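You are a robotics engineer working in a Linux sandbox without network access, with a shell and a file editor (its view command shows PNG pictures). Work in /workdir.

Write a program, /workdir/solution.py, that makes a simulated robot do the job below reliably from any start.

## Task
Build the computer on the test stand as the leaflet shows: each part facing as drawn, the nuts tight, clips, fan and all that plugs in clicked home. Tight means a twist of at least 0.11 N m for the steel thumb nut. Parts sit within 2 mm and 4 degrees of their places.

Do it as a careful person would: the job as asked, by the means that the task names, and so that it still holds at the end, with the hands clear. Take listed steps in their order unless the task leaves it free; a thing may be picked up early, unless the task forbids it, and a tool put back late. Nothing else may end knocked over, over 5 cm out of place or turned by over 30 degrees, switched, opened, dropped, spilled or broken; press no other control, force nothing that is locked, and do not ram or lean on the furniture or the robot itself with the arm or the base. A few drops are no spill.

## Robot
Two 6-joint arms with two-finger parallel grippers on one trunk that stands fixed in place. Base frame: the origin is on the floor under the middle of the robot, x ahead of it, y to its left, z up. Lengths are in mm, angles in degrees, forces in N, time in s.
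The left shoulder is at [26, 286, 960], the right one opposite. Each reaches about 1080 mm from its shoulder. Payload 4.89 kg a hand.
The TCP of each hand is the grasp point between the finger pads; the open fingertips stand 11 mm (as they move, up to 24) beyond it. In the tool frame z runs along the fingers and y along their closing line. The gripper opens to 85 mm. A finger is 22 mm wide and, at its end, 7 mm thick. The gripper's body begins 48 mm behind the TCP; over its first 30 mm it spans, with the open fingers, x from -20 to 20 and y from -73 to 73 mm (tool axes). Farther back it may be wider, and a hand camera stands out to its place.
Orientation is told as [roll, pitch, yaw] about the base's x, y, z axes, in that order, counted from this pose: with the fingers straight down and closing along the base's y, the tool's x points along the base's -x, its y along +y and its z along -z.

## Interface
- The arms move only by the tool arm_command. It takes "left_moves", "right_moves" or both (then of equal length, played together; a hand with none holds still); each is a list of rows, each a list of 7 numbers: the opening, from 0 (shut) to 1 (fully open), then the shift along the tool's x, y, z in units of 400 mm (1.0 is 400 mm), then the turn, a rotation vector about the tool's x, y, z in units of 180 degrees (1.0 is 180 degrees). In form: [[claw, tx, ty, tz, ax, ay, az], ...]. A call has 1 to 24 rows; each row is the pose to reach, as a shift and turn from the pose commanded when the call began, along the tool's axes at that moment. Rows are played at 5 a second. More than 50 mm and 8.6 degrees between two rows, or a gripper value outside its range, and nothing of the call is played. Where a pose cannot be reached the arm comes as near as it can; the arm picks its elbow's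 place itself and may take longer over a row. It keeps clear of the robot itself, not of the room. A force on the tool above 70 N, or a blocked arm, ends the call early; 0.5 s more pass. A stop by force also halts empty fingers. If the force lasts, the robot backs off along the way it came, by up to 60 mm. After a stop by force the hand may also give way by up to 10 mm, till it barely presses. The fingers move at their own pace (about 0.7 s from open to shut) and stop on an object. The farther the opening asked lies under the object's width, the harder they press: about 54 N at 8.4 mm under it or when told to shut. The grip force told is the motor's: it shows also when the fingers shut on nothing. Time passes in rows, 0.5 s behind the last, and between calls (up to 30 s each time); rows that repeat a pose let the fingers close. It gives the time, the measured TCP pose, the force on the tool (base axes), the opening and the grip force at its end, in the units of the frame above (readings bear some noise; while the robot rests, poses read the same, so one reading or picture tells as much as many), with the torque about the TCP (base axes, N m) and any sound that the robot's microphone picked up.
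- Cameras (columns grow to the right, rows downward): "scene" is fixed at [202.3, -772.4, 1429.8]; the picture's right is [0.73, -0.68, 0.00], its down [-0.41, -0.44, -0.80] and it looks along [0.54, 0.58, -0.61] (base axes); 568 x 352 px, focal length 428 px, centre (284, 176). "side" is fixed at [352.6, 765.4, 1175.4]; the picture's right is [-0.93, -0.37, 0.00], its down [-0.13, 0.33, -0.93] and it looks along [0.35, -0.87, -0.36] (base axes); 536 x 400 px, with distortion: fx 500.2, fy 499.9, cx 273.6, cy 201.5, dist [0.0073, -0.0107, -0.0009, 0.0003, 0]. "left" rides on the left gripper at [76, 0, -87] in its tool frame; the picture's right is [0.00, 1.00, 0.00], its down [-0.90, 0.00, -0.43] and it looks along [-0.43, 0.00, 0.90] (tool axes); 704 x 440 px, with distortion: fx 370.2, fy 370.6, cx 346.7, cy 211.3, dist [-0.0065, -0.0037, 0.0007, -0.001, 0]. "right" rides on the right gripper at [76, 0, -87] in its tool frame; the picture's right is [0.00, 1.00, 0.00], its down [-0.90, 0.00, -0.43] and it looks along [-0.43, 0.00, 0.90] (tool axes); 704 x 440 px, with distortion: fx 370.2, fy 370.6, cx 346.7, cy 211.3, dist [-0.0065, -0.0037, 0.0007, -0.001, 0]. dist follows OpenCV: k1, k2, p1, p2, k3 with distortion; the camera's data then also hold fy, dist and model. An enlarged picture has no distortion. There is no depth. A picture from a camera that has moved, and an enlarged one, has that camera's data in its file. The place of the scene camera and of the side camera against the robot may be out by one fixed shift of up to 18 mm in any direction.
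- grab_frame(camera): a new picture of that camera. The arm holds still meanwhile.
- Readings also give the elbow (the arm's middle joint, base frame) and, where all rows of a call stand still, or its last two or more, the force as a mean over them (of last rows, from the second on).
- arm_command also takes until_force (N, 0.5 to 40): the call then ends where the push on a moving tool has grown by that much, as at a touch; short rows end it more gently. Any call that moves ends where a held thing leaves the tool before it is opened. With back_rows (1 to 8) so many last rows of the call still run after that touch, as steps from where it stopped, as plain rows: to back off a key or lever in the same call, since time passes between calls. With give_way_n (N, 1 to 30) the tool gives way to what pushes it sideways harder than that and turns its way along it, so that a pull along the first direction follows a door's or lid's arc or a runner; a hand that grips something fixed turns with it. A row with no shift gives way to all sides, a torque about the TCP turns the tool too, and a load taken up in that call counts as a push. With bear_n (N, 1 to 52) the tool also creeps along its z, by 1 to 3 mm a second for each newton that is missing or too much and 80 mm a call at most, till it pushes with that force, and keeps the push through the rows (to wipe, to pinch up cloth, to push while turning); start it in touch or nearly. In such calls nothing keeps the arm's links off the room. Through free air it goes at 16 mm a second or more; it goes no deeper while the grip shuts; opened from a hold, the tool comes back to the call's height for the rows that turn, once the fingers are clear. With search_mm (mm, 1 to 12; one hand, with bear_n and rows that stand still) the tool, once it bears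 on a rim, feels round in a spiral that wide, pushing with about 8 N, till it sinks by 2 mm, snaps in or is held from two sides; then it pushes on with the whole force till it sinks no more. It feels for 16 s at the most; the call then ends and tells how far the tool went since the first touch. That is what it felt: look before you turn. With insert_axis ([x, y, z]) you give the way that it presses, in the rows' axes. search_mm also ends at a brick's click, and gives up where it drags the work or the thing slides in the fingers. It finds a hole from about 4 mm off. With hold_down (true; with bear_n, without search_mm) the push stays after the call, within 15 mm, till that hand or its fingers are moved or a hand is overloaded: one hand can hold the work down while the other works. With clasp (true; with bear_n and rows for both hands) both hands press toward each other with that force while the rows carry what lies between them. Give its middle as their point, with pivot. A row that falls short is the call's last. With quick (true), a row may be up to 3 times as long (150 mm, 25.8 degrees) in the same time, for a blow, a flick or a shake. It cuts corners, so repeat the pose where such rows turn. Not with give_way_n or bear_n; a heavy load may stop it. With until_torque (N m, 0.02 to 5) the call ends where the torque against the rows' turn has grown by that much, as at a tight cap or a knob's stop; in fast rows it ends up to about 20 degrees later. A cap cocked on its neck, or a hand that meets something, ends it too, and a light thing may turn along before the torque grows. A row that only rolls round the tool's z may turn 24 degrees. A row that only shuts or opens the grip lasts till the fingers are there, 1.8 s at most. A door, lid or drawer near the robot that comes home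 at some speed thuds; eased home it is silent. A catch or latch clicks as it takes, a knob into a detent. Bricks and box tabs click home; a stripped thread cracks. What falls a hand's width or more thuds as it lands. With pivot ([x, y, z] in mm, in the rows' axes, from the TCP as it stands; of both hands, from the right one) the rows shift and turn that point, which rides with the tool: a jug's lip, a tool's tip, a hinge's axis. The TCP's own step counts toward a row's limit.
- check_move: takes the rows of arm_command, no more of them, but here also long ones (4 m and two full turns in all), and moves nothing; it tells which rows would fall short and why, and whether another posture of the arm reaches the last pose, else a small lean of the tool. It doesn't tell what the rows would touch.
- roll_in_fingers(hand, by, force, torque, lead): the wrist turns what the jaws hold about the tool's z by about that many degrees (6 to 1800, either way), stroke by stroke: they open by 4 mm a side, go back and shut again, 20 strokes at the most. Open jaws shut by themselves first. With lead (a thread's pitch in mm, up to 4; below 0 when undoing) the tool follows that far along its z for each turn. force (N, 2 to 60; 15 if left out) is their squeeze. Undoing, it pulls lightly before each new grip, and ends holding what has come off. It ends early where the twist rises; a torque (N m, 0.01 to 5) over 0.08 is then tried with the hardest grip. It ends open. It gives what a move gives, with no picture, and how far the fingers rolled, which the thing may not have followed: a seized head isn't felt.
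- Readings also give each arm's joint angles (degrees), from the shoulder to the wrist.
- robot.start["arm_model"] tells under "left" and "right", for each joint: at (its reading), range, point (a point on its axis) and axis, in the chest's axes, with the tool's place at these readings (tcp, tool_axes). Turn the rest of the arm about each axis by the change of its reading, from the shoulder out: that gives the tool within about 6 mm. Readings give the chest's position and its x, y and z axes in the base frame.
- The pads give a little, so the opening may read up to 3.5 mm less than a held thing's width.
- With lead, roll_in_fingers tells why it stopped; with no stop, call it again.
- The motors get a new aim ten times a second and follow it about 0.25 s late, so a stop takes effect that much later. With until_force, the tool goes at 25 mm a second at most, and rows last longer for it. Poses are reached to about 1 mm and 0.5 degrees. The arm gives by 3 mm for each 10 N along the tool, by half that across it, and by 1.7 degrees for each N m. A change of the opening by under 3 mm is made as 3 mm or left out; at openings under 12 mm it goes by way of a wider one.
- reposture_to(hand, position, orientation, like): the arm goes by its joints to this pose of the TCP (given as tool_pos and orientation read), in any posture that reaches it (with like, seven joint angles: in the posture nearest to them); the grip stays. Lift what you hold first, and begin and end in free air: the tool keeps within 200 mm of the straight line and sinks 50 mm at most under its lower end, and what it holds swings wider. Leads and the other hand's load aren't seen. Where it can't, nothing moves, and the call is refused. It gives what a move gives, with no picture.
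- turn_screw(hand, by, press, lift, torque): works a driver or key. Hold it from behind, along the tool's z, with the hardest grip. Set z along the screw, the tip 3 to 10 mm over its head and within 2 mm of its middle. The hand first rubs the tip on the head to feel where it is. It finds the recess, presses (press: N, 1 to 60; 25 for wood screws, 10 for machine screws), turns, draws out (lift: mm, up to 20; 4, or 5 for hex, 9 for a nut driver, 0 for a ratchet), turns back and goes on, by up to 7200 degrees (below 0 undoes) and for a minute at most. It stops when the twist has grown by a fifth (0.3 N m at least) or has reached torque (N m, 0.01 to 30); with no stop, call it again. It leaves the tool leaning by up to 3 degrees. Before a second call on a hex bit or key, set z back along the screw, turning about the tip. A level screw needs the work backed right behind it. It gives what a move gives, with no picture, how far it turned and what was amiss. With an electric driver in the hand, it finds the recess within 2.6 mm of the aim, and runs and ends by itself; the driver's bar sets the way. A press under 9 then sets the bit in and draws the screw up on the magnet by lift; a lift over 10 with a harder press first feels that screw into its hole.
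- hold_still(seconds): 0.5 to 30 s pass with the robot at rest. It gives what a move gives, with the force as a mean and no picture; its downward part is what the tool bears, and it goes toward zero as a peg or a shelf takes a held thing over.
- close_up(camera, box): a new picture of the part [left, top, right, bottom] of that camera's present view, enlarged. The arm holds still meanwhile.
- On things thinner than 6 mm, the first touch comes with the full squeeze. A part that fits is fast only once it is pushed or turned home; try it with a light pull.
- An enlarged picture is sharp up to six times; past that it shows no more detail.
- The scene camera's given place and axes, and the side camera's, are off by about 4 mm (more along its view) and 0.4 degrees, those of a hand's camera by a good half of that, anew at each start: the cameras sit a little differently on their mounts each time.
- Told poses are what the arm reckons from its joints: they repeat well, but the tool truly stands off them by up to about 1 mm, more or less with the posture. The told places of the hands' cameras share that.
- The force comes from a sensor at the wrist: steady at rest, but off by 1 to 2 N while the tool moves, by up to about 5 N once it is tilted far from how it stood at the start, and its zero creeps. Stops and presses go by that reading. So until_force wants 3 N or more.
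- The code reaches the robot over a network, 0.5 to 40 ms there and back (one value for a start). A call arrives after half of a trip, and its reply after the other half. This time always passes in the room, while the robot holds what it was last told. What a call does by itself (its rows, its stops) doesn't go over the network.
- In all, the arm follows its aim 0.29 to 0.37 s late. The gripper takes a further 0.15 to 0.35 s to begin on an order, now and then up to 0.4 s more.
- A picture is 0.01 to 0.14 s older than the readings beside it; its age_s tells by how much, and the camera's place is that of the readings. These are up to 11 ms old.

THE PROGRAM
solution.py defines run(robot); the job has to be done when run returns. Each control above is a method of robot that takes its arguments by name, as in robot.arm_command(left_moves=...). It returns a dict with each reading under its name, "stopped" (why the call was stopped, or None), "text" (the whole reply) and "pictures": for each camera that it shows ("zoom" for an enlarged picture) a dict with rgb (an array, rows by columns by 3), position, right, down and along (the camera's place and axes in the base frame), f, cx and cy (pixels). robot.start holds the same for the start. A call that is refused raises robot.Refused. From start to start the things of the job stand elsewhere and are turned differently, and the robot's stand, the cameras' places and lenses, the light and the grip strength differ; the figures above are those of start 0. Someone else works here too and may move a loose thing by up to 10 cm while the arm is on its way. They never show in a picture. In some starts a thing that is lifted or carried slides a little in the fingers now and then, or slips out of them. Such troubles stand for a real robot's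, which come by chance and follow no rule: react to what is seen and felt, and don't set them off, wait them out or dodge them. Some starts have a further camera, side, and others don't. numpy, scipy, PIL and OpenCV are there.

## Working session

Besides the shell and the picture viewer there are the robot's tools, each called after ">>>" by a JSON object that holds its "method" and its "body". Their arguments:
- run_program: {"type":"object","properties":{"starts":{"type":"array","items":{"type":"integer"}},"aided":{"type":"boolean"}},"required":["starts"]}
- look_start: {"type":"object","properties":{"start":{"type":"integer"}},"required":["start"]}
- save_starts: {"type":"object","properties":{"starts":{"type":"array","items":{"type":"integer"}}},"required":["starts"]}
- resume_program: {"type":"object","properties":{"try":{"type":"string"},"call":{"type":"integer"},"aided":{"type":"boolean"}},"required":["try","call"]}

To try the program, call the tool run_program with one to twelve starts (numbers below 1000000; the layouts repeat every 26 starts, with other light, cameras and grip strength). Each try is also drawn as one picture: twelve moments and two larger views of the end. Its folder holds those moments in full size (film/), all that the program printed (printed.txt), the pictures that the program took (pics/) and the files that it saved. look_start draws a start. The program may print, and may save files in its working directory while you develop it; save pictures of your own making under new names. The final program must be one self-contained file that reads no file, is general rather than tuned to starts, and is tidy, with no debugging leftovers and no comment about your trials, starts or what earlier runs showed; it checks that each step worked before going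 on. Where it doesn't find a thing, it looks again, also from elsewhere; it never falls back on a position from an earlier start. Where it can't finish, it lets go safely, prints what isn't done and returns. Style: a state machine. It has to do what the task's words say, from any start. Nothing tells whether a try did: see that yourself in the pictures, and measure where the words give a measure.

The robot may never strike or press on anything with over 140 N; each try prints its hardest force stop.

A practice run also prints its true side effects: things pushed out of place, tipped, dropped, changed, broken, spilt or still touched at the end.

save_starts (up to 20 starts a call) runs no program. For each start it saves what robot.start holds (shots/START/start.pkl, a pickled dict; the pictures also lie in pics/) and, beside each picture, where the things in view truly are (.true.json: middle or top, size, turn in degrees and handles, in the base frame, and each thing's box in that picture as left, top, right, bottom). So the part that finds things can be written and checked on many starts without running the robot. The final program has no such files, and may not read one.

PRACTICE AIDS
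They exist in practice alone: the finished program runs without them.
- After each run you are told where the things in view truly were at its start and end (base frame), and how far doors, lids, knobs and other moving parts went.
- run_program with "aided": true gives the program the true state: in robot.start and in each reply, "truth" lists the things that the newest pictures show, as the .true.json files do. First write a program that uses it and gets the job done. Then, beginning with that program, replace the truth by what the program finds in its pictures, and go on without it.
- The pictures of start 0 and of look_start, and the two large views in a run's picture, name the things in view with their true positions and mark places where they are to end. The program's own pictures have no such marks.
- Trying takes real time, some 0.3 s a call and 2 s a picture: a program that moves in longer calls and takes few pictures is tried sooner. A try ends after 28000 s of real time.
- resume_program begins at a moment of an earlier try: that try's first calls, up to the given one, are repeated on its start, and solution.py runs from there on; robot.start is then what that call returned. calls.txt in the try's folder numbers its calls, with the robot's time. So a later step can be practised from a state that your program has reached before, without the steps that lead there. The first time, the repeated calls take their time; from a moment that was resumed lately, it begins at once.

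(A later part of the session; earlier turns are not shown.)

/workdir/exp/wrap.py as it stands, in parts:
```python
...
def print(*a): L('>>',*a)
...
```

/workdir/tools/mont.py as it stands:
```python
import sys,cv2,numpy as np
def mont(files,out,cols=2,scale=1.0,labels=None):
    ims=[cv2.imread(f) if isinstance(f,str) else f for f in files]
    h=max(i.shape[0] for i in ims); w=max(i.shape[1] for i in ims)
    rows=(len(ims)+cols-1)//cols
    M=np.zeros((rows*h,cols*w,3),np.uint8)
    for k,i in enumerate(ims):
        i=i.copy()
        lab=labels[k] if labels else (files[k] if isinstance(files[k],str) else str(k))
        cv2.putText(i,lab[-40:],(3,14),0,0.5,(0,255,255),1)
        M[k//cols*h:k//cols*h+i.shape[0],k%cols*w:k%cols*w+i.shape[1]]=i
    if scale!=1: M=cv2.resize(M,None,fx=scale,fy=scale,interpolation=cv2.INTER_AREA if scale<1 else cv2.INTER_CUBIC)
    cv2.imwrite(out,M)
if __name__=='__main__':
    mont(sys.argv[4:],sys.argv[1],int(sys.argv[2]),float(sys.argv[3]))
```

```bash
cd /workdir; cat runs/058_start112/printed.txt | cut -c1-90 | head -14; python - <<'E'
L=[l.split() for l in open('/workdir/runs/058_start112/calls.txt')]
s='';last=0
runs=[];n=0
for l in L:
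    if l[3]=='close_up':
        if n>40: runs.append((int(l[0])-n,n))
        n=0
    else: n+=1
print(runs)
E
ls runs/058_start112/pics/*.png | sed 's/.*\///;s/_zoom.png//' | sort -n | tr '\n' ' ' | cut -c300-2600
```

```text
pick: the network card is no longer where it was
pick: the thumb nut is no longer where it was
pick: the fingers did not shut on the part as planned
pick: the mainboard is no longer where it was
mainboard fitted
insert: the nut slides over the thread, so it is upside down
pick: the thumb nut is no longer where it was
check: the thumb nut is not in its seat
pick: the right arm was stopped: stopped in row 6 (right hand): the held thing left the to
pick: the right arm was stopped: stopped in row 6 (right hand): the held thing left the to
thumb nut fitted
pick: the thumb nut is no longer where it was
insert: the left arm was stopped: stopped in row 4 (left hand): the held thing left the to
thumb nut fitted
[(629, 156), (1078, 58), (1290, 161), (1456, 158), (1619, 160), (1784, 157), (1946, 158), (2109, 157), (2309, 159), (2473, 159), (2637, 159), (2801, 160), (2966, 161), (3132, 160), (3373, 159), (3537, 157)]
07 210 213 215 217 220 229 231 236 238 240 242 244 246 250 252 254 256 258 260 262 264 266 268 271 273 276 278 283 289 292 296 303 305 307 314 316 318 322 324 327 329 331 338 340 360 362 364 368 371 374 383 385 403 432 434 437 439 452 455 457 459 471 474 476 478 490 493 495 497 508 511 513 515 527 530 532 534 536 538 545 548 550 552 554 561 563 565 567 569 572 574 585 588 590 592 603 607 609 611 622 625 627 629 631 635 640 642 644 652 654 656 658 661 668 670 687 849 853 855 857 865 868 887 889 891 895 897 899 903 905 910 922 924 928 934 936 940 953 955 959 964 966 970 975 977 979 992 995 999 1008 1010 1012 1017 1019 1023 1037 1040 1042 1049 1052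 1071 1073 1077 1089 1091 1096 1108 1110 1112 1120 1123 1147 1208 1211 1213 1215 1217 1219 1226 1228 1230 1232 1234 1236 1238 1240 1243 1250 1252 1254 1256 1258 1260 1262 1273 1276 1278 1281 1283 1287 1293 1296 1312 1315 1342 1345 1363 1528 1531 1533 1694 1696 1698 1862 1864 1866 2026 2028 2030 2191 2193 2195 2355 2357 2359 2361 2363 2369 2372 2397 2559 2561 2563 2724 2726 2728 2890 2892 2894 3056 3058 3060 3223 3225 3227 3389 3391 3393 3395 3397 3400 3402 3404 3406 3414 3417 3419 3421 3423 3427 3429 3431 3440 3442 3444 3453 3455 3457 3460 3462 3464 3466 3468 3470 3631 3633 3635 3794 3796 3798 
```

```bash
cd /workdir; P=runs/058_start112/pics; python tools/mont.py /tmp/m.png 5 0.4 $(for n in 1208 1211 1226 1228 1243 1250 1252 1254 1256 1258 1260 1262 1273 1276 1278 1281 1283 1287 1293 1296 1312 1315 1342 1345 1363; do echo $P/${n}_zoom.png; done)
```

```text
(no output)
```

View /tmp/m.png

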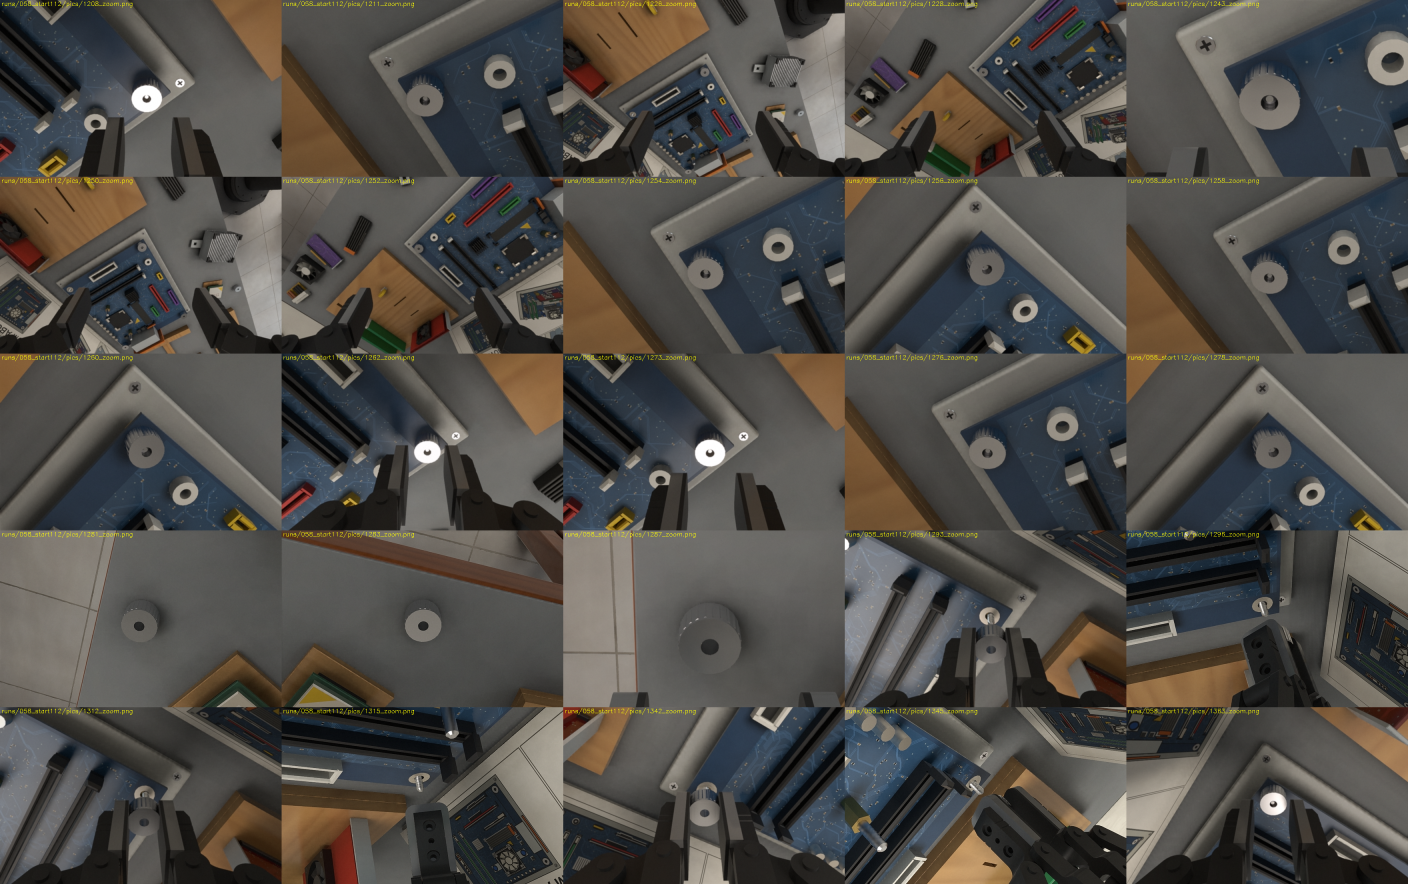

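```bash
cd /workdir; P=runs/058_start112/pics; python - <<'E'
import cv2,numpy as np
P='/workdir/runs/058_start112/pics/'
def crop(n):
    im=cv2.imread(P+f'{n}_zoom.png'); im=cv2.resize(im[70:370,172:532],(280,233),interpolation=cv2.INTER_AREA); cv2.putText(im,str(n),(2,14),0,.5,(0,255,255)); return im
N=[1342,1363,1528,1531,1533,2355,2361,2363,2369,2372,2397,3393,3395,3397,3400,3402,3404,3406,3414,3417]
cv2.imwrite('/tmp/m.png',np.vstack([np.hstack([crop(n) for n in N[k:k+5]]) for k in range(0,20,5)]))
E
sed -n '1236,1296p' runs/058_start112/calls.txt | awk '{printf "%s:%.1f%s ",$1,$2-p,($4=="close_up"?"C":""); p=$2}'; grep -n "def nut_way_round" -A12 src/*.py | cut -c1-190; grep -n "def nut_shape" -A12 src/*.py | cut -c1-190
```

```text
1236:2931.3 1237:1.7 1238:0.0C 1239:5.5 1240:1.5 1241:0.0C 1242:5.5 1243:1.5 1244:1.7 1245:1.2 1246:2.9 1247:2.8 1248:1.1 1249:1.7 1250:1.1 1251:1.7 1252:1.1 1253:1.6 1254:1.1 1255:1.7 1256:1.1 1257:1.7 1258:1.1 1259:1.7 1260:1.0 1261:1.7 1262:1.1 1263:1.7 1264:1.1 1265:1.9 1266:5.5 1267:1.7 1268:0.0C 1269:5.5 1270:1.5 1271:0.0C 1272:5.5 1273:1.5 1274:1.5 1275:1.3 1276:1.2 1277:2.8 1278:1.1 1279:1.3 1280:1.1 1281:1.7 1282:1.1 1283:1.6 1284:1.3 1285:1.1 1286:1.9 1287:2.3 1288:4.5 1289:0.1C 1290:1.3 1291:1.3 1292:1.7 1293:1.2 1294:1.3 1295:1.7 1296:2.1 src/h_detect.py:238:def nut_way_round(placed, axis):
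src/h_detect.py-239-    """A nut's pose with its top toward an axis: its two faces look alike."""
src/h_detect.py-240-    return placed if placed[:3, 2] @ axis >= 0 else spun(NUT, placed, rot(EY, 180))
src/h_detect.py-241-
src/h_detect.py-242-
src/h_detect.py-243-def hole_contrasts(placed, views):
src/h_detect.py-244-    """For a clip's two ends, how much darker the middle is than the rim; not a number for an end that does not show."""
src/h_detect.py-245-    ring, contrasts = direction(np.arange(0, 360, 30)), []
src/h_detect.py-246-    for height, outward in ((0, -EZ), (34, EZ)):
src/h_detect.py-247-        view = min(views, key=lambda v: angle_between(placed[:3, :3] @ outward, v.position - placed[:3, 3]))
src/h_detect.py-248-        middle, rim = (np.median(view.sample(view.project(apply(placed, ring * radius + EZ * height))[0])[:, 0]) for radius in (1.3, 4.3))
src/h_detect.py-249-        shows = angle_between(placed[:3, :3] @ outward, view.position - placed[:3, 3]) < 72
src/h_detect.py-250-        contrasts.append(rim - middle if shows else np.nan)
src/d_models.py:104:def nut_shape():
src/d_models.py-105-    return Shape([cylinder("z", (0, 10), (0, 0), 16.1, STEEL), cylinder("z", (-0.03, 10.03), (0, 0), 4.4, HOLE, sides=16)])
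src/d_models.py-106-
src/d_models.py-107-
src/d_models.py-108-def processor_shape():
src/d_models.py-109-    return Shape([box(square(37.5), square(37.5), (0, 1.3), CHIP_GREEN),
src/d_models.py-110-                  box(square(33.1), square(33.1), (1.3, 4.6), WHITE),
src/d_models.py-111-                  extrude("z", decal(4.6), [(-15.9, -15.9), (-3, -15.9), (-15.9, -3)], YELLOW)])
src/d_models.py-112-
src/d_models.py-113-
src/d_models.py-114-def stick_shape():
src/d_models.py-115-    return Shape([box((-40, -32), square(22.1), (0, 9.7), ORANGE), box((-32, 40), square(22.1), (0, 6.9), BLACK)]
src/d_models.py-116-                 + [box((-32, 40), about(4 * k - 10, 2.15), (6.9, 9.7), BLACK) for k in range(6)])
```

View /tmp/m.png

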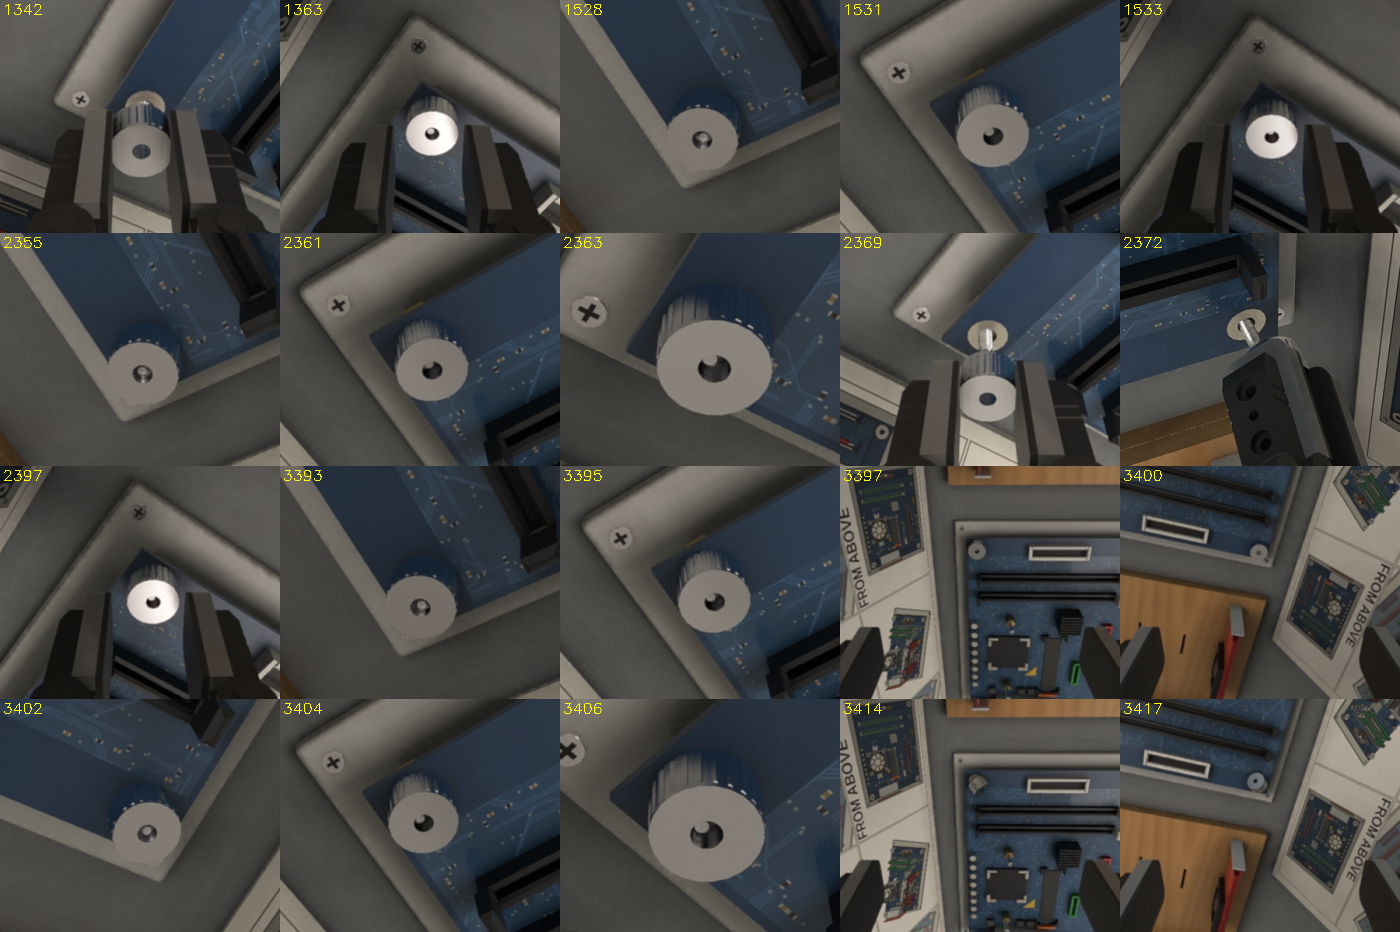

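```bash
cd /workdir; ls; wc -l src/*.py; cat src/p_job.py
```

```text
cfg.py
exp
old
pics
runs
shots
solution.py
src
start0
tools
v
   136 src/a_geom.py
    76 src/b_kin.py
   140 src/c_solid.py
   236 src/d_models.py
   302 src/e_fit.py
    85 src/f_clear.py
   245 src/g_kinds.py
   257 src/h_detect.py
   331 src/i_scene.py
   180 src/j_arm.py
   105 src/k_travel.py
    31 src/l_calib.py
   414 src/m_plan.py
   163 src/n_crew.py
   371 src/o_hands.py
   297 src/p_job.py
  3369 total


# ----------------------------------------------------------------------------
# The job, as a state machine.
# ----------------------------------------------------------------------------

MOST_SETBACKS = 24
MOST_INSERTIONS = 3
MOST_FALSE_FINDS = 3

# Ever wider searches of the whole bench: the views' tilt and turn, and the shift of their places.
SEARCHES = [(22, 60, 50), (22, -60, -50), (38, 0, 75)]
# Pairs of views of the place where a thing was lost: their tilt, their turn to either side, and their range.
LOOKS = [(18, 70, 290), (36, 30, 230), (30, 125, 230)]


class State(enum.Enum):
    CALIBRATE = enum.auto()
    SURVEY = enum.auto()
    CHOOSE = enum.auto()
    SEARCH = enum.auto()
    LOCATE = enum.auto()
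    NUDGE = enum.auto()
    PICK = enum.auto()
    CARRY = enum.auto()
    PASS_OVER = enum.auto()
    PUT_DOWN = enum.auto()
    INSERT = enum.auto()
    PRESS = enum.auto()
    TIGHTEN = enum.auto()
    CHECK = enum.auto()
    RECOVER = enum.auto()
    FINISH = enum.auto()
    DONE = enum.auto()


class Job:
    """Goes through the leaflet's steps.  Each state is the method of its name and gives the next state."""

    def __init__(self, robot):
        self.robot = robot
        self.arms = [Arm(robot, "left"), Arm(robot, "right")]
        self.crew = self.scene = None
        self.step = 0
        self.thing = self.way = None
        self.hints = []
        self.aside = self.clicked = self.unseated = False
        self.setbacks = self.searches = self.insertions = self.presses = 0

    def run(self, state=State.CALIBRATE):
        while state is not State.DONE:
            try:
                state = getattr(self, state.name.lower())()
            except (Trouble, self.robot.Refused) as trouble:
                print(f"{state.name.lower()}: {trouble}")
                self.setbacks += 1
                state = State.DONE if state is State.FINISH else State.FINISH if self.setbacks > MOST_SETBACKS else State.RECOVER

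    @property
    def kind(self):
        return STEPS[self.step][0]

    @property
    def base(self):
        """What the present step's part goes onto."""
        return self.scene.stand if self.kind is BOARD else self.scene.of_kind(BOARD)[0]

    @property
    def seat(self):
        return self.base.pose @ STEPS[self.step][1]

    @property
    def hint(self):
        """The next look that is due for a missing thing, as (kind, place, look)."""
        return next((hint for hint in self.hints if self.scene.missing(hint[0])), None)

    def _hint_at(self, kind, place, looks):
        self.hints[:0] = [(kind, (*place[:2], self.scene.level + 6), look) for look in LOOKS[:looks]]

    def _found_again(self, thing):
        """Whether a close look confirms a thing; the longer the search, the less is asked.  Failed grasps raise doubts."""
        doubts = len(thing.failed_grasps) - 2
        spent = doubts >= 0 and thing.score < SURE + 0.03 * doubts
        return not spent and self.crew.locate(thing, CRISP - 0.06 * self.searches)

    def _lose(self, thing, fall=None):
        """Forget a thing that is not where it seemed to be, or that fell at some place, and look for it round there."""
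        self.scene.things.remove(thing)
        if fall is None:
            self.scene.false_sightings.append((thing.kind, thing.centre))
            self._hint_at(thing.kind, thing.centre, len(LOOKS) if thing.score >= SURE else int(len(self.scene.false_sightings) < 5))
        else:
            self._hint_at(thing.kind, fall, len(LOOKS))
        self.thing = None
        return State.CHOOSE

    def _enters_seat(self, sideways, height, turn):
        """Whether the part stands in its seat so that a push may take it home."""
        return sideways < 2.5 and turn < 10 and height < self.kind.entry

    def _unseat(self):
        """Take the part that failed in its seat for a loose thing again."""
        self.thing.seat, self.thing.exact, self.presses, self.unseated = None, False, 0, True
        raise Trouble(f"the {self.kind.name} is not in its seat")

    def calibrate(self):
        stand = look_for_stand(self.arms, vec(-40, -5, 30) + 12 * (self.setbacks % 3 - 1) * bool(self.setbacks))
        if stand is None:
            raise Trouble("the test stand is not in sight")
        self.scene = Scene(stand)
        crew = Crew(self.arms, self.scene)
        crew.calibrate_cameras()
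        self.crew = crew
        return State.SURVEY

    def survey(self):
        middle = self.scene.stand.pose[:3, 3] + 10 * EZ
        sights = self.crew.survey(0, 0, 0) + self.crew.sweep([middle], 30, 0, 255)
        self.scene.discover(sights, [BOARD] + FIXTURES + PARTS[1:])
        self.scene.discover(sights, PARTS, True)
        self.scene.find_pedestal(sights)
        return State.CHOOSE

    def choose(self):
        """Pick the thing to deal with: all parts have to be known, and the seat free, before the mainboard covers the stand."""
        if self.step == len(STEPS) or self.setbacks > MOST_SETBACKS:
            return State.FINISH
        loose = [thing for thing in self.scene.things if thing.loose]
        wanted = PARTS if self.kind is BOARD and self.searches < 2 else [self.kind]
        parts = [thing for thing in loose if thing.kind is self.kind]
        doubtful = [thing for thing in loose if thing.score < SURE and not thing.exact and thing.kind in wanted]
        if doubtful:
            self.thing = doubtful[0]
            return State.CHOOSE if self._found_again(self.thing) else self._lose(self.thing)
        if self.hint or not parts or (wanted is PARTS and any(self.scene.missing(kind) for kind in PARTS)):
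            return State.SEARCH
        part = min(parts, key=lambda thing: length(thing.centre - self.seat[:3, 3])
                   + 200 * (len(thing.failed_grasps) + thing.stuck + (thing.score < SURE)))
        low, high = self.kind.shape.low - 14, self.kind.shape.high + 14
        floor = self.base.pose[2, 3] - self.seat[2, 3]
        room = Boxes.at([((low[0], high[0]), (low[1], high[1]), (floor + 1, high[2] + 40))], self.seat)
        self.thing = (self.scene.loose_in(room, part) + [part])[0]
        self.aside = self.thing is not part
        return State.LOCATE

    def search(self):
        """Look for missing things round the last hint; with none, or after false finds, over the whole bench from ever new sides."""
        lost, misled = None, len(self.scene.false_sightings) >= MOST_FALSE_FINDS and self.searches < len(SEARCHES)
        if self.hint and not misled:
            lost, place, (tilt, turn, range_mm) = self.hints.pop(self.hints.index(self.hint))
            sights = [sight for side in (turn, -turn) for sight in self.crew.sweep([vec(*place)], tilt, side, range_mm)]
        elif self.searches < len(SEARCHES):
            sights = self.crew.survey(*SEARCHES[self.searches])
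            self.searches += 1
            self.scene.false_sightings.clear()
        else:
            print(f"no {self.kind.name} was found")
            return State.FINISH
        self.scene.discover(sights, FIXTURES + PARTS, True, lost)
        return State.CHOOSE

    def locate(self):
        """Find the chosen thing exactly, and a way to take it up; what lies on it or too near goes aside first."""
        thing, planner = self.thing, self.crew.planner
        planner.pressed = self.setbacks >= 8
        if not self._found_again(thing):
            self.setbacks += thing.score >= SURE
            return self._lose(thing)
        lies_in_seat = thing.kind is self.kind and self._enters_seat(*self.kind.offset(thing.pose, self.seat))
        if lies_in_seat and not (self.unseated or self.kind.clicks):
            thing.pose = thing.seat = self.seat
            self.way, self.clicked = None, False
            return State.CHECK
        cover = self.scene.lying_on(thing)
        if not cover:
            self.way = None if self.aside else planner.way_to_turn(thing) or planner.way_to_seat(thing, self.seat)
            self.way = self.way or planner.way_aside(thing)
            if self.way:
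                return State.PICK if self.way.grasp else State.NUDGE
            thing.stuck = True
        self.setbacks += 1
        self.thing, self.aside = cover or self.scene.nearest_loose(thing), True
        if not self.thing or self.setbacks > MOST_SETBACKS:
            raise Trouble(f"no hand gets at the {thing.kind.name}")
        return State.LOCATE

    def nudge(self):
        self.setbacks += 1
        self.crew.nudge(self.way, self.thing)
        self.scene.unstick()
        return State.CHOOSE

    def pick(self):
        self.unseated = False
        self.crew.pick(self.way)
        self.insertions, self.hints = 0, []
        return State.CARRY

    def carry(self):
        """Decide where the held thing goes: into its seat, to the other hand, or down on the bench."""
        arm, planner = self.crew.holder, self.crew.planner
        if self.aside or self.insertions >= MOST_INSERTIONS:
            self.way = planner.way_down(arm, arm.grasp, self.thing.pose, None if self.aside else self.seat)
        else:
            self.way = planner.way_on(arm, self.seat)
        if not self.way:
            raise Trouble(f"there is no free spot for the {self.thing.kind.name}")
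        return State.INSERT if self.way.seats else State.PUT_DOWN if self.way.arm is arm else State.PASS_OVER

    def pass_over(self):
        self.insertions += 1
        self.crew.pass_over(self.way)
        self.insertions -= 1
        return State.CARRY

    def put_down(self):
        self.crew.put_down(self.way)
        self.setbacks += not self.aside
        self.scene.unstick()
        return State.CHOOSE

    def insert(self):
        self.insertions += 1
        if self.kind is BOARD:
            self._hint_at(REST, self.thing.centre, 1)
        self.clicked = self.crew.insert(self.way, self.base)
        self.thing.pose = self.thing.seat = self.seat
        return State.TIGHTEN if self.kind is NUT else State.CHECK

    def press(self):
        self.presses += 1
        self.clicked = self.crew.press(self.thing, self.base)
        self.way = None
        return State.CHECK

    def tighten(self):
        self.presses += 1
        self.way = self.crew.tighten(self.thing, self.base)
        self.clicked = True
        return State.CHECK

    def check(self):
        """See that the part sits in its seat, from where the hand is and, in doubt, from two sides."""
        needs_click = (self.kind.clicks or self.kind is NUT) and not self.clicked
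        for arm in (self.way.arm, None) if self.way else (None,):
            sideways, height, turn = self.crew.seat_error(self.thing, self.base, arm)
            home = sideways < 1.6 and height < (2.5 if self.clicked and self.kind.clicks else 1.2) and turn < 3
            if home:
                break
        if home and (not needs_click or (self.presses >= 2 and height < 0.5 and self.kind is not NUT)):
            print(f"{self.kind.name} fitted")
            self.step += 1
            self.thing = None
            self.setbacks = self.searches = self.presses = 0
            self.scene.unstick()
            self.scene.false_sightings.clear()
            return State.CHOOSE
        latched_askew = self.kind.clicks and self.clicked and height < 1
        if self._enters_seat(sideways, height, turn) and not latched_askew and self.presses < (6 if self.kind is NUT else 3):
            return State.TIGHTEN if self.kind is NUT else State.PRESS
        return self._unseat()

    def recover(self):
        """Get the hands clear and find out what they hold."""
        if not self.crew:
            return State.CALIBRATE
        for arm in sorted(self.arms, key=lambda arm: bool(arm.grasp)):
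            arm.aim = arm.pose
            if arm.grasp:
                arm.draw_back(EZ, 10 + arm.grasp.thing.kind.entry)
            elif arm.asked < FULL_OPENING:
                arm.let_go(min(max(arm.asked, arm.opening + 6), FULL_OPENING))
        arm = self.crew.holder
        if arm and self.crew.still_holds(arm):
            return State.CARRY
        if arm:
            place, arm.grasp = apply(arm.held_pose, self.thing.kind.shape.centre), None
            return self._lose(self.thing, place)
        if self.thing and self.thing.seat is not None:
            self.way, self.clicked = None, self.clicked and self.kind is not NUT
            return State.CHECK
        return State.CHOOSE if len(self.scene.things) > 2 else State.SURVEY

    def finish(self):
        """Lay down what is still held, take the hands clear and tell what is not done."""
        if self.step < len(STEPS):
            print("not done: " + ", ".join(kind.name for kind, _ in STEPS[self.step:]))
        arm = self.crew and self.crew.holder
        if arm:
            self.crew.lay_off(arm)
        for arm in self.arms if self.crew else ():
            self.crew.park(arm)
        return State.DONE


def run(robot):
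    Job(robot).run()
```

```bash
cd /workdir; cat src/o_hands.py
```

```text
# ----------------------------------------------------------------------------
# Handling: picking up, laying down, passing over, fitting, pressing and tightening.
# ----------------------------------------------------------------------------

TOUCH, DRAG, WIGGLE = 4.0, 7.0, 1.3
THREAD_START = 4.3
THREAD_TURN = 2150.0
NUT_OPENING = NUT_WIDTH + 5
SNUG, TIGHT = 0.12, 0.2
FIRM_PUSHES, ROCKING_PUSHES, HARD_PUSHES = (22, 30, 37, 43, 48), (45, 51), (54, 58, 62)
FINGERTIP_PUSHES = (15, 27, 38, 47, 54, 60, 65)


class Push:
    """A hand that bears down on a point of a part, on its way to a goal."""

    def __init__(self, arm, goal, point):
        self.arm, self.goal, self.point = arm, goal, point
        self.snaps, self.centre = arm.snaps, vec(0, 0, 0)

    @property
    def clicked(self):
        return self.arm.snaps > self.snaps

    @property
    def height(self):
        return self.arm.pose[2, 3] - self.goal[2, 3]

    def _aim(self, force):
        offset = self.centre + self.height * EZ
        return self.arm.bearing(shifted(self.goal, offset), self.point + offset, -force * EZ)

    def _hold(self, aims):
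        if self.arm.play(aims) and not self.clicked:
            raise Trouble("the push was stopped")

    def bear(self, forces, low, wiggle=0.0):
        """Push with growing forces, each for as long as the part sinks, till a click or till it is low enough."""
        ring = wiggle * direction(np.arange(0, 360, 45))
        for force in forces:
            before = np.inf
            while low < self.height < before - 1.2 and not self.clicked:
                before, aim = self.height, self._aim(force)
                self._hold([aim, *shifted(aim, ring[:8 * bool(wiggle)]), aim, aim])

    def rock(self, forces, axis, low):
        """Push with growing forces while tipping the part to and fro about an axis, till a click or till it is low enough."""
        for force, angle in itertools.product(forces, (3, -3, 0)):
            if self.height > low and not self.clicked:
                self._hold([turned(self._aim(force), axis, angle, self.point + 5 * EZ)] * 3)

    def slide(self, angle):
        """Slide the part outward along a heading, under a light push.  Gives how far off the goal it gets."""
        aim = self._aim(7)
        self.arm.follow([aim] * 2)
        self.arm.play(shifted(aim, direction(angle) * vec(1, 2, 3, 4, 4)[:, None]), until_force=8)
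        return (self.arm.pose[:3, 3] - self.goal[:3, 3]) * (1, 1, 0)

    def seek(self, headings):
        """Slide the part along headings till it sinks.  Tells whether it is in a hole."""
        start, held = self.height, 0
        for angle in headings:
            place = self.slide(angle)
            if self.height < start - 0.9 or self.clicked:
                self.centre = place
                return True
            held += length(place - self.centre) < 1.6
            if held == 4:
                return True
        return False

    def is_caught(self):
        """Whether the part is held from all sides."""
        places = np.array([self.slide(angle) for angle in (0, 120, 240)])
        self.centre = places.mean(0)
        return length(places - self.centre).max() < 1.4

    def ease(self):
        self.arm.follow([self._aim(0.5)] * 2)


class Twist:
    """A hand that turns a nut on its stud.  The arm gives to the nut in each grip, which shows better where the stud is."""

    def __init__(self, arm, tool, centre):
        self.arm, self.tool, self.centre, self.seen = arm, tool, centre, centre
        self.step = 22.5 if angle_between(tool[:3, 2], -EZ) < 0.1 else 7.5

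    def _arc(self, start, end, step):
        angles = np.linspace(start, end, math.ceil(abs(end - start) / step) + 1)
        return [turned(self.tool, EZ, -angle, self.centre) for angle in angles]

    def _follow_the_nut(self):
        closing = self.arm.pose[:3, 1] * (1, 1, 0)
        offset = self.centre + 0.7 * closing * ((self.arm.pose[:3, 3] - self.centre) @ closing) - self.seen
        centre = self.seen + offset * min(1.0, 1.5 / max(length(offset), 0.1))
        self.tool, self.centre = shifted(self.tool, centre - self.centre), centre

    def stroke(self, angle, firmly):
        """Go back, grip and turn.  Tells whether the nut withstood; one that does may also push light fingers aside."""
        arm = self.arm
        back = [arm.aim] + self._arc((heading(self.tool[:3, 1]) - heading(arm.aim[:3, 1]) + 45) % 360 - 45, 0, self.step)
        arm.follow(back + [self.tool] * 3, [NUT_OPENING] * (len(back) + 1) + [0 if firmly else NUT_WIDTH - 3.5] * 2)
        if not arm.grips(NUT_WIDTH - 1):
            raise Trouble("the nut is not on its stud")
        self._follow_the_nut()
        if max(distance(arm.pose, arm.aim)) > 2:
            arm.aim = arm.pose
        arc = self._arc(0, angle, 3 if firmly else self.step)
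        stop = arm.play(arc, until_torque=TIGHT if firmly else SNUG) or ""
        pushed_aside = "left the tool" in stop or min(distance(arm.pose, np.array(arc))[0]) > 2.5
        if not pushed_aside:
            self._follow_the_nut()
        return "torque" in stop or (pushed_aside and not firmly)


class Crew(Lookout):
    """Handles the parts.  Each skill checks its outcome and raises Trouble where that is wrong."""

    @property
    def holder(self):
        return next((arm for arm in self.arms if arm.grasp), None)

    def widest(self, tool, grasp, margins=(14, 10, 7)):
        """The widest useful opening for which there is room round a grasp and on the way to it."""
        tools = backed(tool, vec(0, 8, 18, 30)[:, None])
        obstacles = Boxes.joined([self.scene.obstacles([grasp.thing]), Boxes.at(grasp.thing.kind.shape.hull, tool @ grasp.hold)])
        openings = np.minimum(grasp.width + vec(*margins), FULL_OPENING)
        roomy = (opening for opening in openings if Boxes.at(finger_spans(opening), tools, 0).gaps(obstacles, 1)[0] > 0.8
                 and Boxes.at(body_spans(opening), tools, 0).gaps(self.scene.obstacles([grasp.thing]), 3)[0] > 2)
        return next(roomy, min(grasp.width + 4.5, FULL_OPENING))

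    def _close_in(self, arm, tool, grasp, deeper=0.0):
        """Feel the way from before a thing to its grasp, or a little deeper, and shut the fingers; they draw back if that fails."""
        opening = arm.asked
        arm.settle(backed(tool, APPROACH - 10))
        short = 0.0
        if arm.feel(shifted(tool, -deeper * EZ), 6):
            short = (tool[:3, 3] - arm.pose[:3, 3]) @ tool[:3, 2]
            arm.follow([backed(arm.pose, 0.8)] * 2)
        if short < 2.5:
            arm.set_opening(0)
            if arm.grips(grasp.width, grasp.exact):
                return
        arm.let_go(opening)
        raise Trouble("the fingers met something on their way" if short >= 2.5 else "the fingers did not shut on the part as planned")

    def pick(self, way):
        arm, grasp, thing = way.arm, way.grasp, way.grasp.thing
        kind, placed = thing.kind, way.tool @ grasp.hold
        trust, deeper = 0.7 ** len(thing.failed_grasps), min(1.3 * len(thing.failed_grasps), 2.6)
        thing.failed_grasps.append(way.tool)
        self.travel(arm, backed(way.tool, APPROACH), self.widest(way.tool, grasp))
        views, others = [arm.look(thing.centre, kind.shape.radius + 14)], self.scene.occluders(kind, placed, thing)
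        placed = fit_shape(kind.shape, placed, views, 2.5, (placed, stiffness(0.8, 0.8)), others)
        in_sight = edge_quality(kind.shape, placed, views, others)[1] > 25
        if in_sight and judge(kind, placed, views, others) < 0.45 * trust * min(thing.score, 0.8):
            raise Trouble(f"the {kind.name} is no longer where it was")
        self._close_in(arm, placed @ inverse(grasp.hold), grasp, deeper)
        arm.grasp, thing.held, thing.pose = grasp, True, placed
        arm.draw_back(EZ, LIFT)
        if not arm.grips(grasp.width, grasp.exact):
            raise Trouble(f"the {kind.name} did not come along")
        thing.failed_grasps.pop()

    def nudge(self, way, thing):
        """Set shut fingertips down behind a thing or on it, and move it over what it lies on."""
        arm, ahead = way.arm, unit(way.shift)
        thing.failed_grasps.append(way.tool)
        self.travel(arm, backed(way.tool, 25), 0)
        arm.settle(backed(way.tool, 22))
        if arm.feel(backed(way.tool, -6 if way.on_top else -0.5), TOUCH, 3):
            tips = apply(arm.pose, fingertip_reach(0) * EZ)
            arm.follow([arm.bearing(arm.pose, tips, -DRAG * EZ) if way.on_top else shifted(arm.pose, EZ)] * 2)
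        start = arm.pose[:3, 3]
        arm.feel(shifted(arm.aim, way.shift), 12 + DRAG * way.on_top)
        thing.pose, thing.exact = shifted(thing.pose, max((arm.pose[:3, 3] - start) @ ahead - 4, 0) * ahead), False
        arm.draw_back(EZ if way.on_top else -ahead, 4)
        arm.draw_back(-arm.aim[:3, 2], 25)

    def still_holds(self, arm):
        """Whether a hand has its thing; the opening tells, but for thin things, which have to be seen."""
        grasp, kind = arm.grasp, arm.grasp.thing.kind
        if arm.opening > 1.5 or grasp.width > 5:
            return arm.opening > 1.5
        views = [arm.look(apply(arm.held_pose, kind.shape.centre), kind.shape.radius + 10)]
        return self._fit_held(arm.pose, grasp, views, ())[0] > POSSIBLE

    def put_down(self, way):
        arm, thing = way.arm, way.grasp.thing
        self.travel(arm, shifted(way.tool, 18 * EZ))
        if arm.feel(shifted(way.tool, -8 * EZ), TOUCH):
            arm.follow([shifted(arm.pose, 0.7 * EZ)] * 2)
        thing.failed_grasps = []
        arm.let_go(self.widest(arm.pose, way.grasp))

    def lay_off(self, arm):
        """Get rid of a held thing: on a free spot, or else gently on whatever is under it."""
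        try:
            way = self.planner.way_down(arm, arm.grasp, arm.grasp.thing.pose)
            if way:
                self.put_down(way)
        finally:
            if arm.grasp:
                arm.feel(shifted(arm.aim, (self.scene.level - arm.aim[2, 3]) * EZ), TOUCH)
                arm.let_go(min(arm.opening + 12, FULL_OPENING))

    @staticmethod
    def _fit_held(tool, grasp, views, others):
        """Fit a held thing to views, nearby first and then as if it had slid.  Gives (score, pose)."""
        kind, start = grasp.thing.kind, tool @ grasp.hold
        results = []
        for reach, shift, turn in ((3, (1.5, 0.5, 1.5), (1.5, 3, 1.5)), (10, (6, 0.7, 6), (3, 12, 3))):
            placed = fit_shape(kind.shape, start, views, reach, (start, stiffness(shift, turn, tool)), others, budget=350)
            results.append((judge(kind, placed, views, others) * (0.93 if results else 1), placed))
            if results[0][0] > 0.7:
                break
        return max(results, key=lambda result: result[0])

    def pass_over(self, way):
        """Bring a held thing to a meeting place, where the other hand takes it."""
        taker, giver, thing = way.arm, self.other(way.arm), way.grasp.thing
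        shape, giving = thing.kind.shape, giver.grasp
        self.travel(giver, way.tool @ way.grasp.hold @ inverse(giving.hold))
        self.travel(taker, backed(way.tool, APPROACH + 10), self.widest(way.tool, way.grasp))
        views = [arm.look(apply(giver.held_pose, shape.centre), shape.radius + 14) for arm in (taker, giver)]
        views[0].blockers += giver.hand()
        score, placed = self._fit_held(giver.pose, giving, views, ())
        if score < POSSIBLE:
            raise Trouble(f"the {thing.kind.name} is not in the hand as it should be")
        shift, turn = distance(placed, giver.held_pose)
        giving.hold = inverse(giver.pose) @ placed
        if shift > 5 or turn > 7:
            raise Trouble(f"the {thing.kind.name} has slid in the fingers")
        placed = fit_shape(shape, placed, views[:1], 2, (placed, stiffness(0.8, 0.5)))
        self._close_in(taker, placed @ inverse(way.grasp.hold), way.grasp)
        giver.grasp, taker.grasp = None, way.grasp
        giver.let_go(self.widest(giver.pose, giving))
        if not taker.grips(way.grasp.width):
            raise Trouble(f"the {thing.kind.name} was lost between the hands")

    def _measure(self, arm, base, seat):
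        """See a held part over its seat with both cameras and correct its hold.  Gives the seat as this arm reckons it."""
        grasp, kind, watcher = arm.grasp, arm.grasp.thing.kind, self.other(arm)
        point = (seat[:3, 3] + apply(arm.held_pose, kind.shape.centre)) / 2
        half = max(48, 0.9 * kind.shape.radius)
        views = [arm.look(point, half)]
        held = [(kind.shape, arm.held_pose)]
        targets = np.vstack([apply(arm.held_pose, kind.shape.corners[::2] * 0.8), seat[:3, 3] + kind.entry * EZ])
        own_side, near_side = heading(views[0].position - point), heading(watcher.kinematics.base - point)
        sides = sorted((own_side + 90, own_side - 90), key=lambda side: abs(wrap(side - near_side)))
        for side in [near_side - 40, near_side + 40] if kind is BOARD else [near_side + np.clip(wrap(sides[0] - near_side), -50, 50)]:
            view = self.observe(watcher, point, half, (52, side, 200 + kind.shape.radius), targets)
            if view:
                view.blockers += arm.hand()
                views.append(view)
        self.park(watcher)
        corrections = [self.register(view, base, seat[:3, 3], held) for view in views]
        tool, others = corrections[0] @ arm.pose, self.scene.occluders(kind, arm.held_pose)
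        score, placed = self._fit_held(tool, grasp, views, others)
        if score < POSSIBLE:
            raise Trouble(f"the {kind.name} is not in the hand as it should be")
        rivals = [(judge(kind, rival, views, others), rival) for rival in look_alikes(kind, placed)]
        placed = max([(1.2 * score, placed)] + rivals, key=lambda result: result[0])[1]
        grasp.hold = inverse(tool) @ placed
        return inverse(corrections[0]) @ seat

    def insert(self, way, base):
        """Bring a held part into its seat and let it go.  Tells whether it clicked."""
        arm, grasp, kind = way.arm, way.grasp, way.grasp.thing.kind
        self.travel(arm, shifted(way.tool, (kind.entry + HOVER + 6) * EZ))
        expected, seat = grasp.hold, way.tool @ grasp.hold
        seat = self._measure(arm, base, seat)
        shift, turn = distance(expected, grasp.hold)
        if turn > 12 or ((shift > 2.5 or turn > 4) and not self.planner.way_in(arm, grasp, seat)):
            raise Trouble(f"the {kind.name} has slid in the fingers")
        if kind.turns == ROUND:
            seat = pose(seat[:3, 3], rot_between(arm.held_pose[:3, 2], seat[:3, 2]) @ arm.held_pose[:3, :3])
        goal = shifted(seat, THREAD_START * (kind is NUT) * EZ) @ inverse(grasp.hold)
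        arm.settle(shifted(seat @ inverse(grasp.hold), (kind.entry + 3) * EZ))
        push, low = Push(arm, goal, seat[:3, 3]), -3 if kind.clicks else 0.7
        arm.feel(shifted(goal, -4 * EZ), TOUCH, 3)
        push.bear((9, 14), low, WIGGLE)
        slack = 1.2 * (kind.clicks or kind is PROCESSOR)
        found = push.clicked or push.height < 1.4 + slack
        if not found and push.seek(heading(seat[:3, 0]) + vec(0, 180, 90, 270, 45, 225, 135, 315)):
            push.bear((9, 14, 20, 26) if kind is MEMORY else (9, 14), max(low, 5.0 * (kind is MEMORY)), WIGGLE)
            found = push.height < (6.7 if kind is MEMORY else 5.8 if kind.clicks else 2.2 + slack)
        if kind.clicks and (found or push.height < 5.4):
            low = max(push.height - 8, low)
            push.bear(FIRM_PUSHES, low)
            push.rock(ROCKING_PUSHES * (kind is MEMORY), seat[:3, 0], low)
            push.bear(HARD_PUSHES, low)
        if kind is NUT and found:
            found = push.is_caught()
            push.bear((9,), -THREAD_START / 2)
        push.ease()
        if kind is NUT and push.height < -THREAD_START / 2:
            grasp.hold, grasp.thing.pose = (spun(NUT, placed, rot(EY, 180)) for placed in (grasp.hold, arm.held_pose))
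            raise Trouble("the nut slides over the thread, so it is upside down")
        if not (found or push.clicked):
            raise Trouble(f"the {kind.name} has not entered its seat")
        arm.let_go(self.widest(arm.pose, grasp, (10, 7)))
        return push.clicked

    def seat_error(self, thing, base, arm=None):
        """How a part stands off its seat: (sideways, height, turn); seen from where an arm is, or else from two sides."""
        kind, seat = thing.kind, thing.pose
        views = [arm.look(thing.centre, max(48, 0.9 * kind.shape.radius))] if arm else self.close_views(thing)
        for view in views:
            self.register(view, base, seat[:3, 3])
        others = self.scene.occluders(kind, seat, thing)
        prior = seat, stiffness((0.5, 0.5, 3) if arm else 3, (2, 2, 1.5) if arm else 5)
        placed = fit_shape(kind.shape, seat, views, 5, prior, others)
        return kind.offset(placed, seat) if judge(kind, placed, views, others) >= 0.3 else (np.inf, np.inf, np.inf)

    def _come_over(self, arm, tool, opening, thing, base):
        """Bring a hand over a fitted part.  Gives what has to be done to poses there for this arm's reckoning."""
        self.travel(arm, shifted(tool, 14 * EZ), opening)
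        return inverse(self.register(arm.look(thing.centre, 55), base, thing.pose[:3, 3]))

    def press(self, thing, base):
        """Press a part home with shut fingertips.  Tells whether it clicked."""
        way = self.planner.way_to_press(thing)
        if not way:
            raise Trouble(f"no fingertip gets at the {thing.kind.name}")
        arm = way.arm
        correction = self._come_over(arm, way.tool, 0, thing, base)
        goal = correction @ way.tool
        arm.settle(shifted(goal, 11 * EZ))
        push = Push(arm, goal, apply(correction @ thing.pose, EZ * thing.kind.shape.high[2]))
        if arm.feel(shifted(goal, -5 * EZ), TOUCH, 3):
            push.centre = (arm.pose[:3, 3] - goal[:3, 3]) * (1, 1, 0)
            push.bear(FINGERTIP_PUSHES if thing.kind.clicks else (10,), -3)
            push.ease()
        arm.draw_back(EZ, 20)
        return push.clicked

    @staticmethod
    def _straddle(arm, tool):
        """Feel the open fingers down beside a nut, if need be a little to either side.  Gives that shift."""
        for shift in np.outer((0, 1.5, -1.5), tool[:3, 1]):
            arm.settle(shifted(tool, shift + 14 * EZ))
            if not arm.feel(shifted(tool, shift), 6) or arm.pose[2, 3] < tool[2, 3] + 2.5:
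                return shift
        raise Trouble("the fingers met something beside the nut")

    def tighten(self, nut, base):
        """Turn a nut down its stud, stroke by stroke, until it withstands a firm twist.  Gives the way that did it."""
        cost, tool, stroke, arm = min(((*self.planner.strokes(arm, nut), arm) for arm in self.arms), key=lambda arc: arc[0])
        if not np.isfinite(cost):
            raise Trouble("no hand can turn the nut")
        centre = apply(self._come_over(arm, tool, NUT_OPENING, nut, base), nut.pose[:3, 3])
        tool = shifted(tool, centre - nut.pose[:3, 3])
        try:
            shift = self._straddle(arm, tool)
            twist = Twist(arm, shifted(tool, shift), centre + shift)
            total = withstood = 0
            while withstood < 3:
                firmly = withstood > 0 or total > 1.25 * THREAD_TURN
                angle = min(stroke, 60) if firmly else stroke
                withstood = withstood + 1 if twist.stroke(angle, firmly) else 0
                total += angle
                if total > 2.5 * THREAD_TURN:
                    raise Trouble("the nut does not get tight")
            return Way(cost, arm, tool, None)
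        finally:
            arm.aim = arm.pose
            arm.let_go(NUT_OPENING)
```

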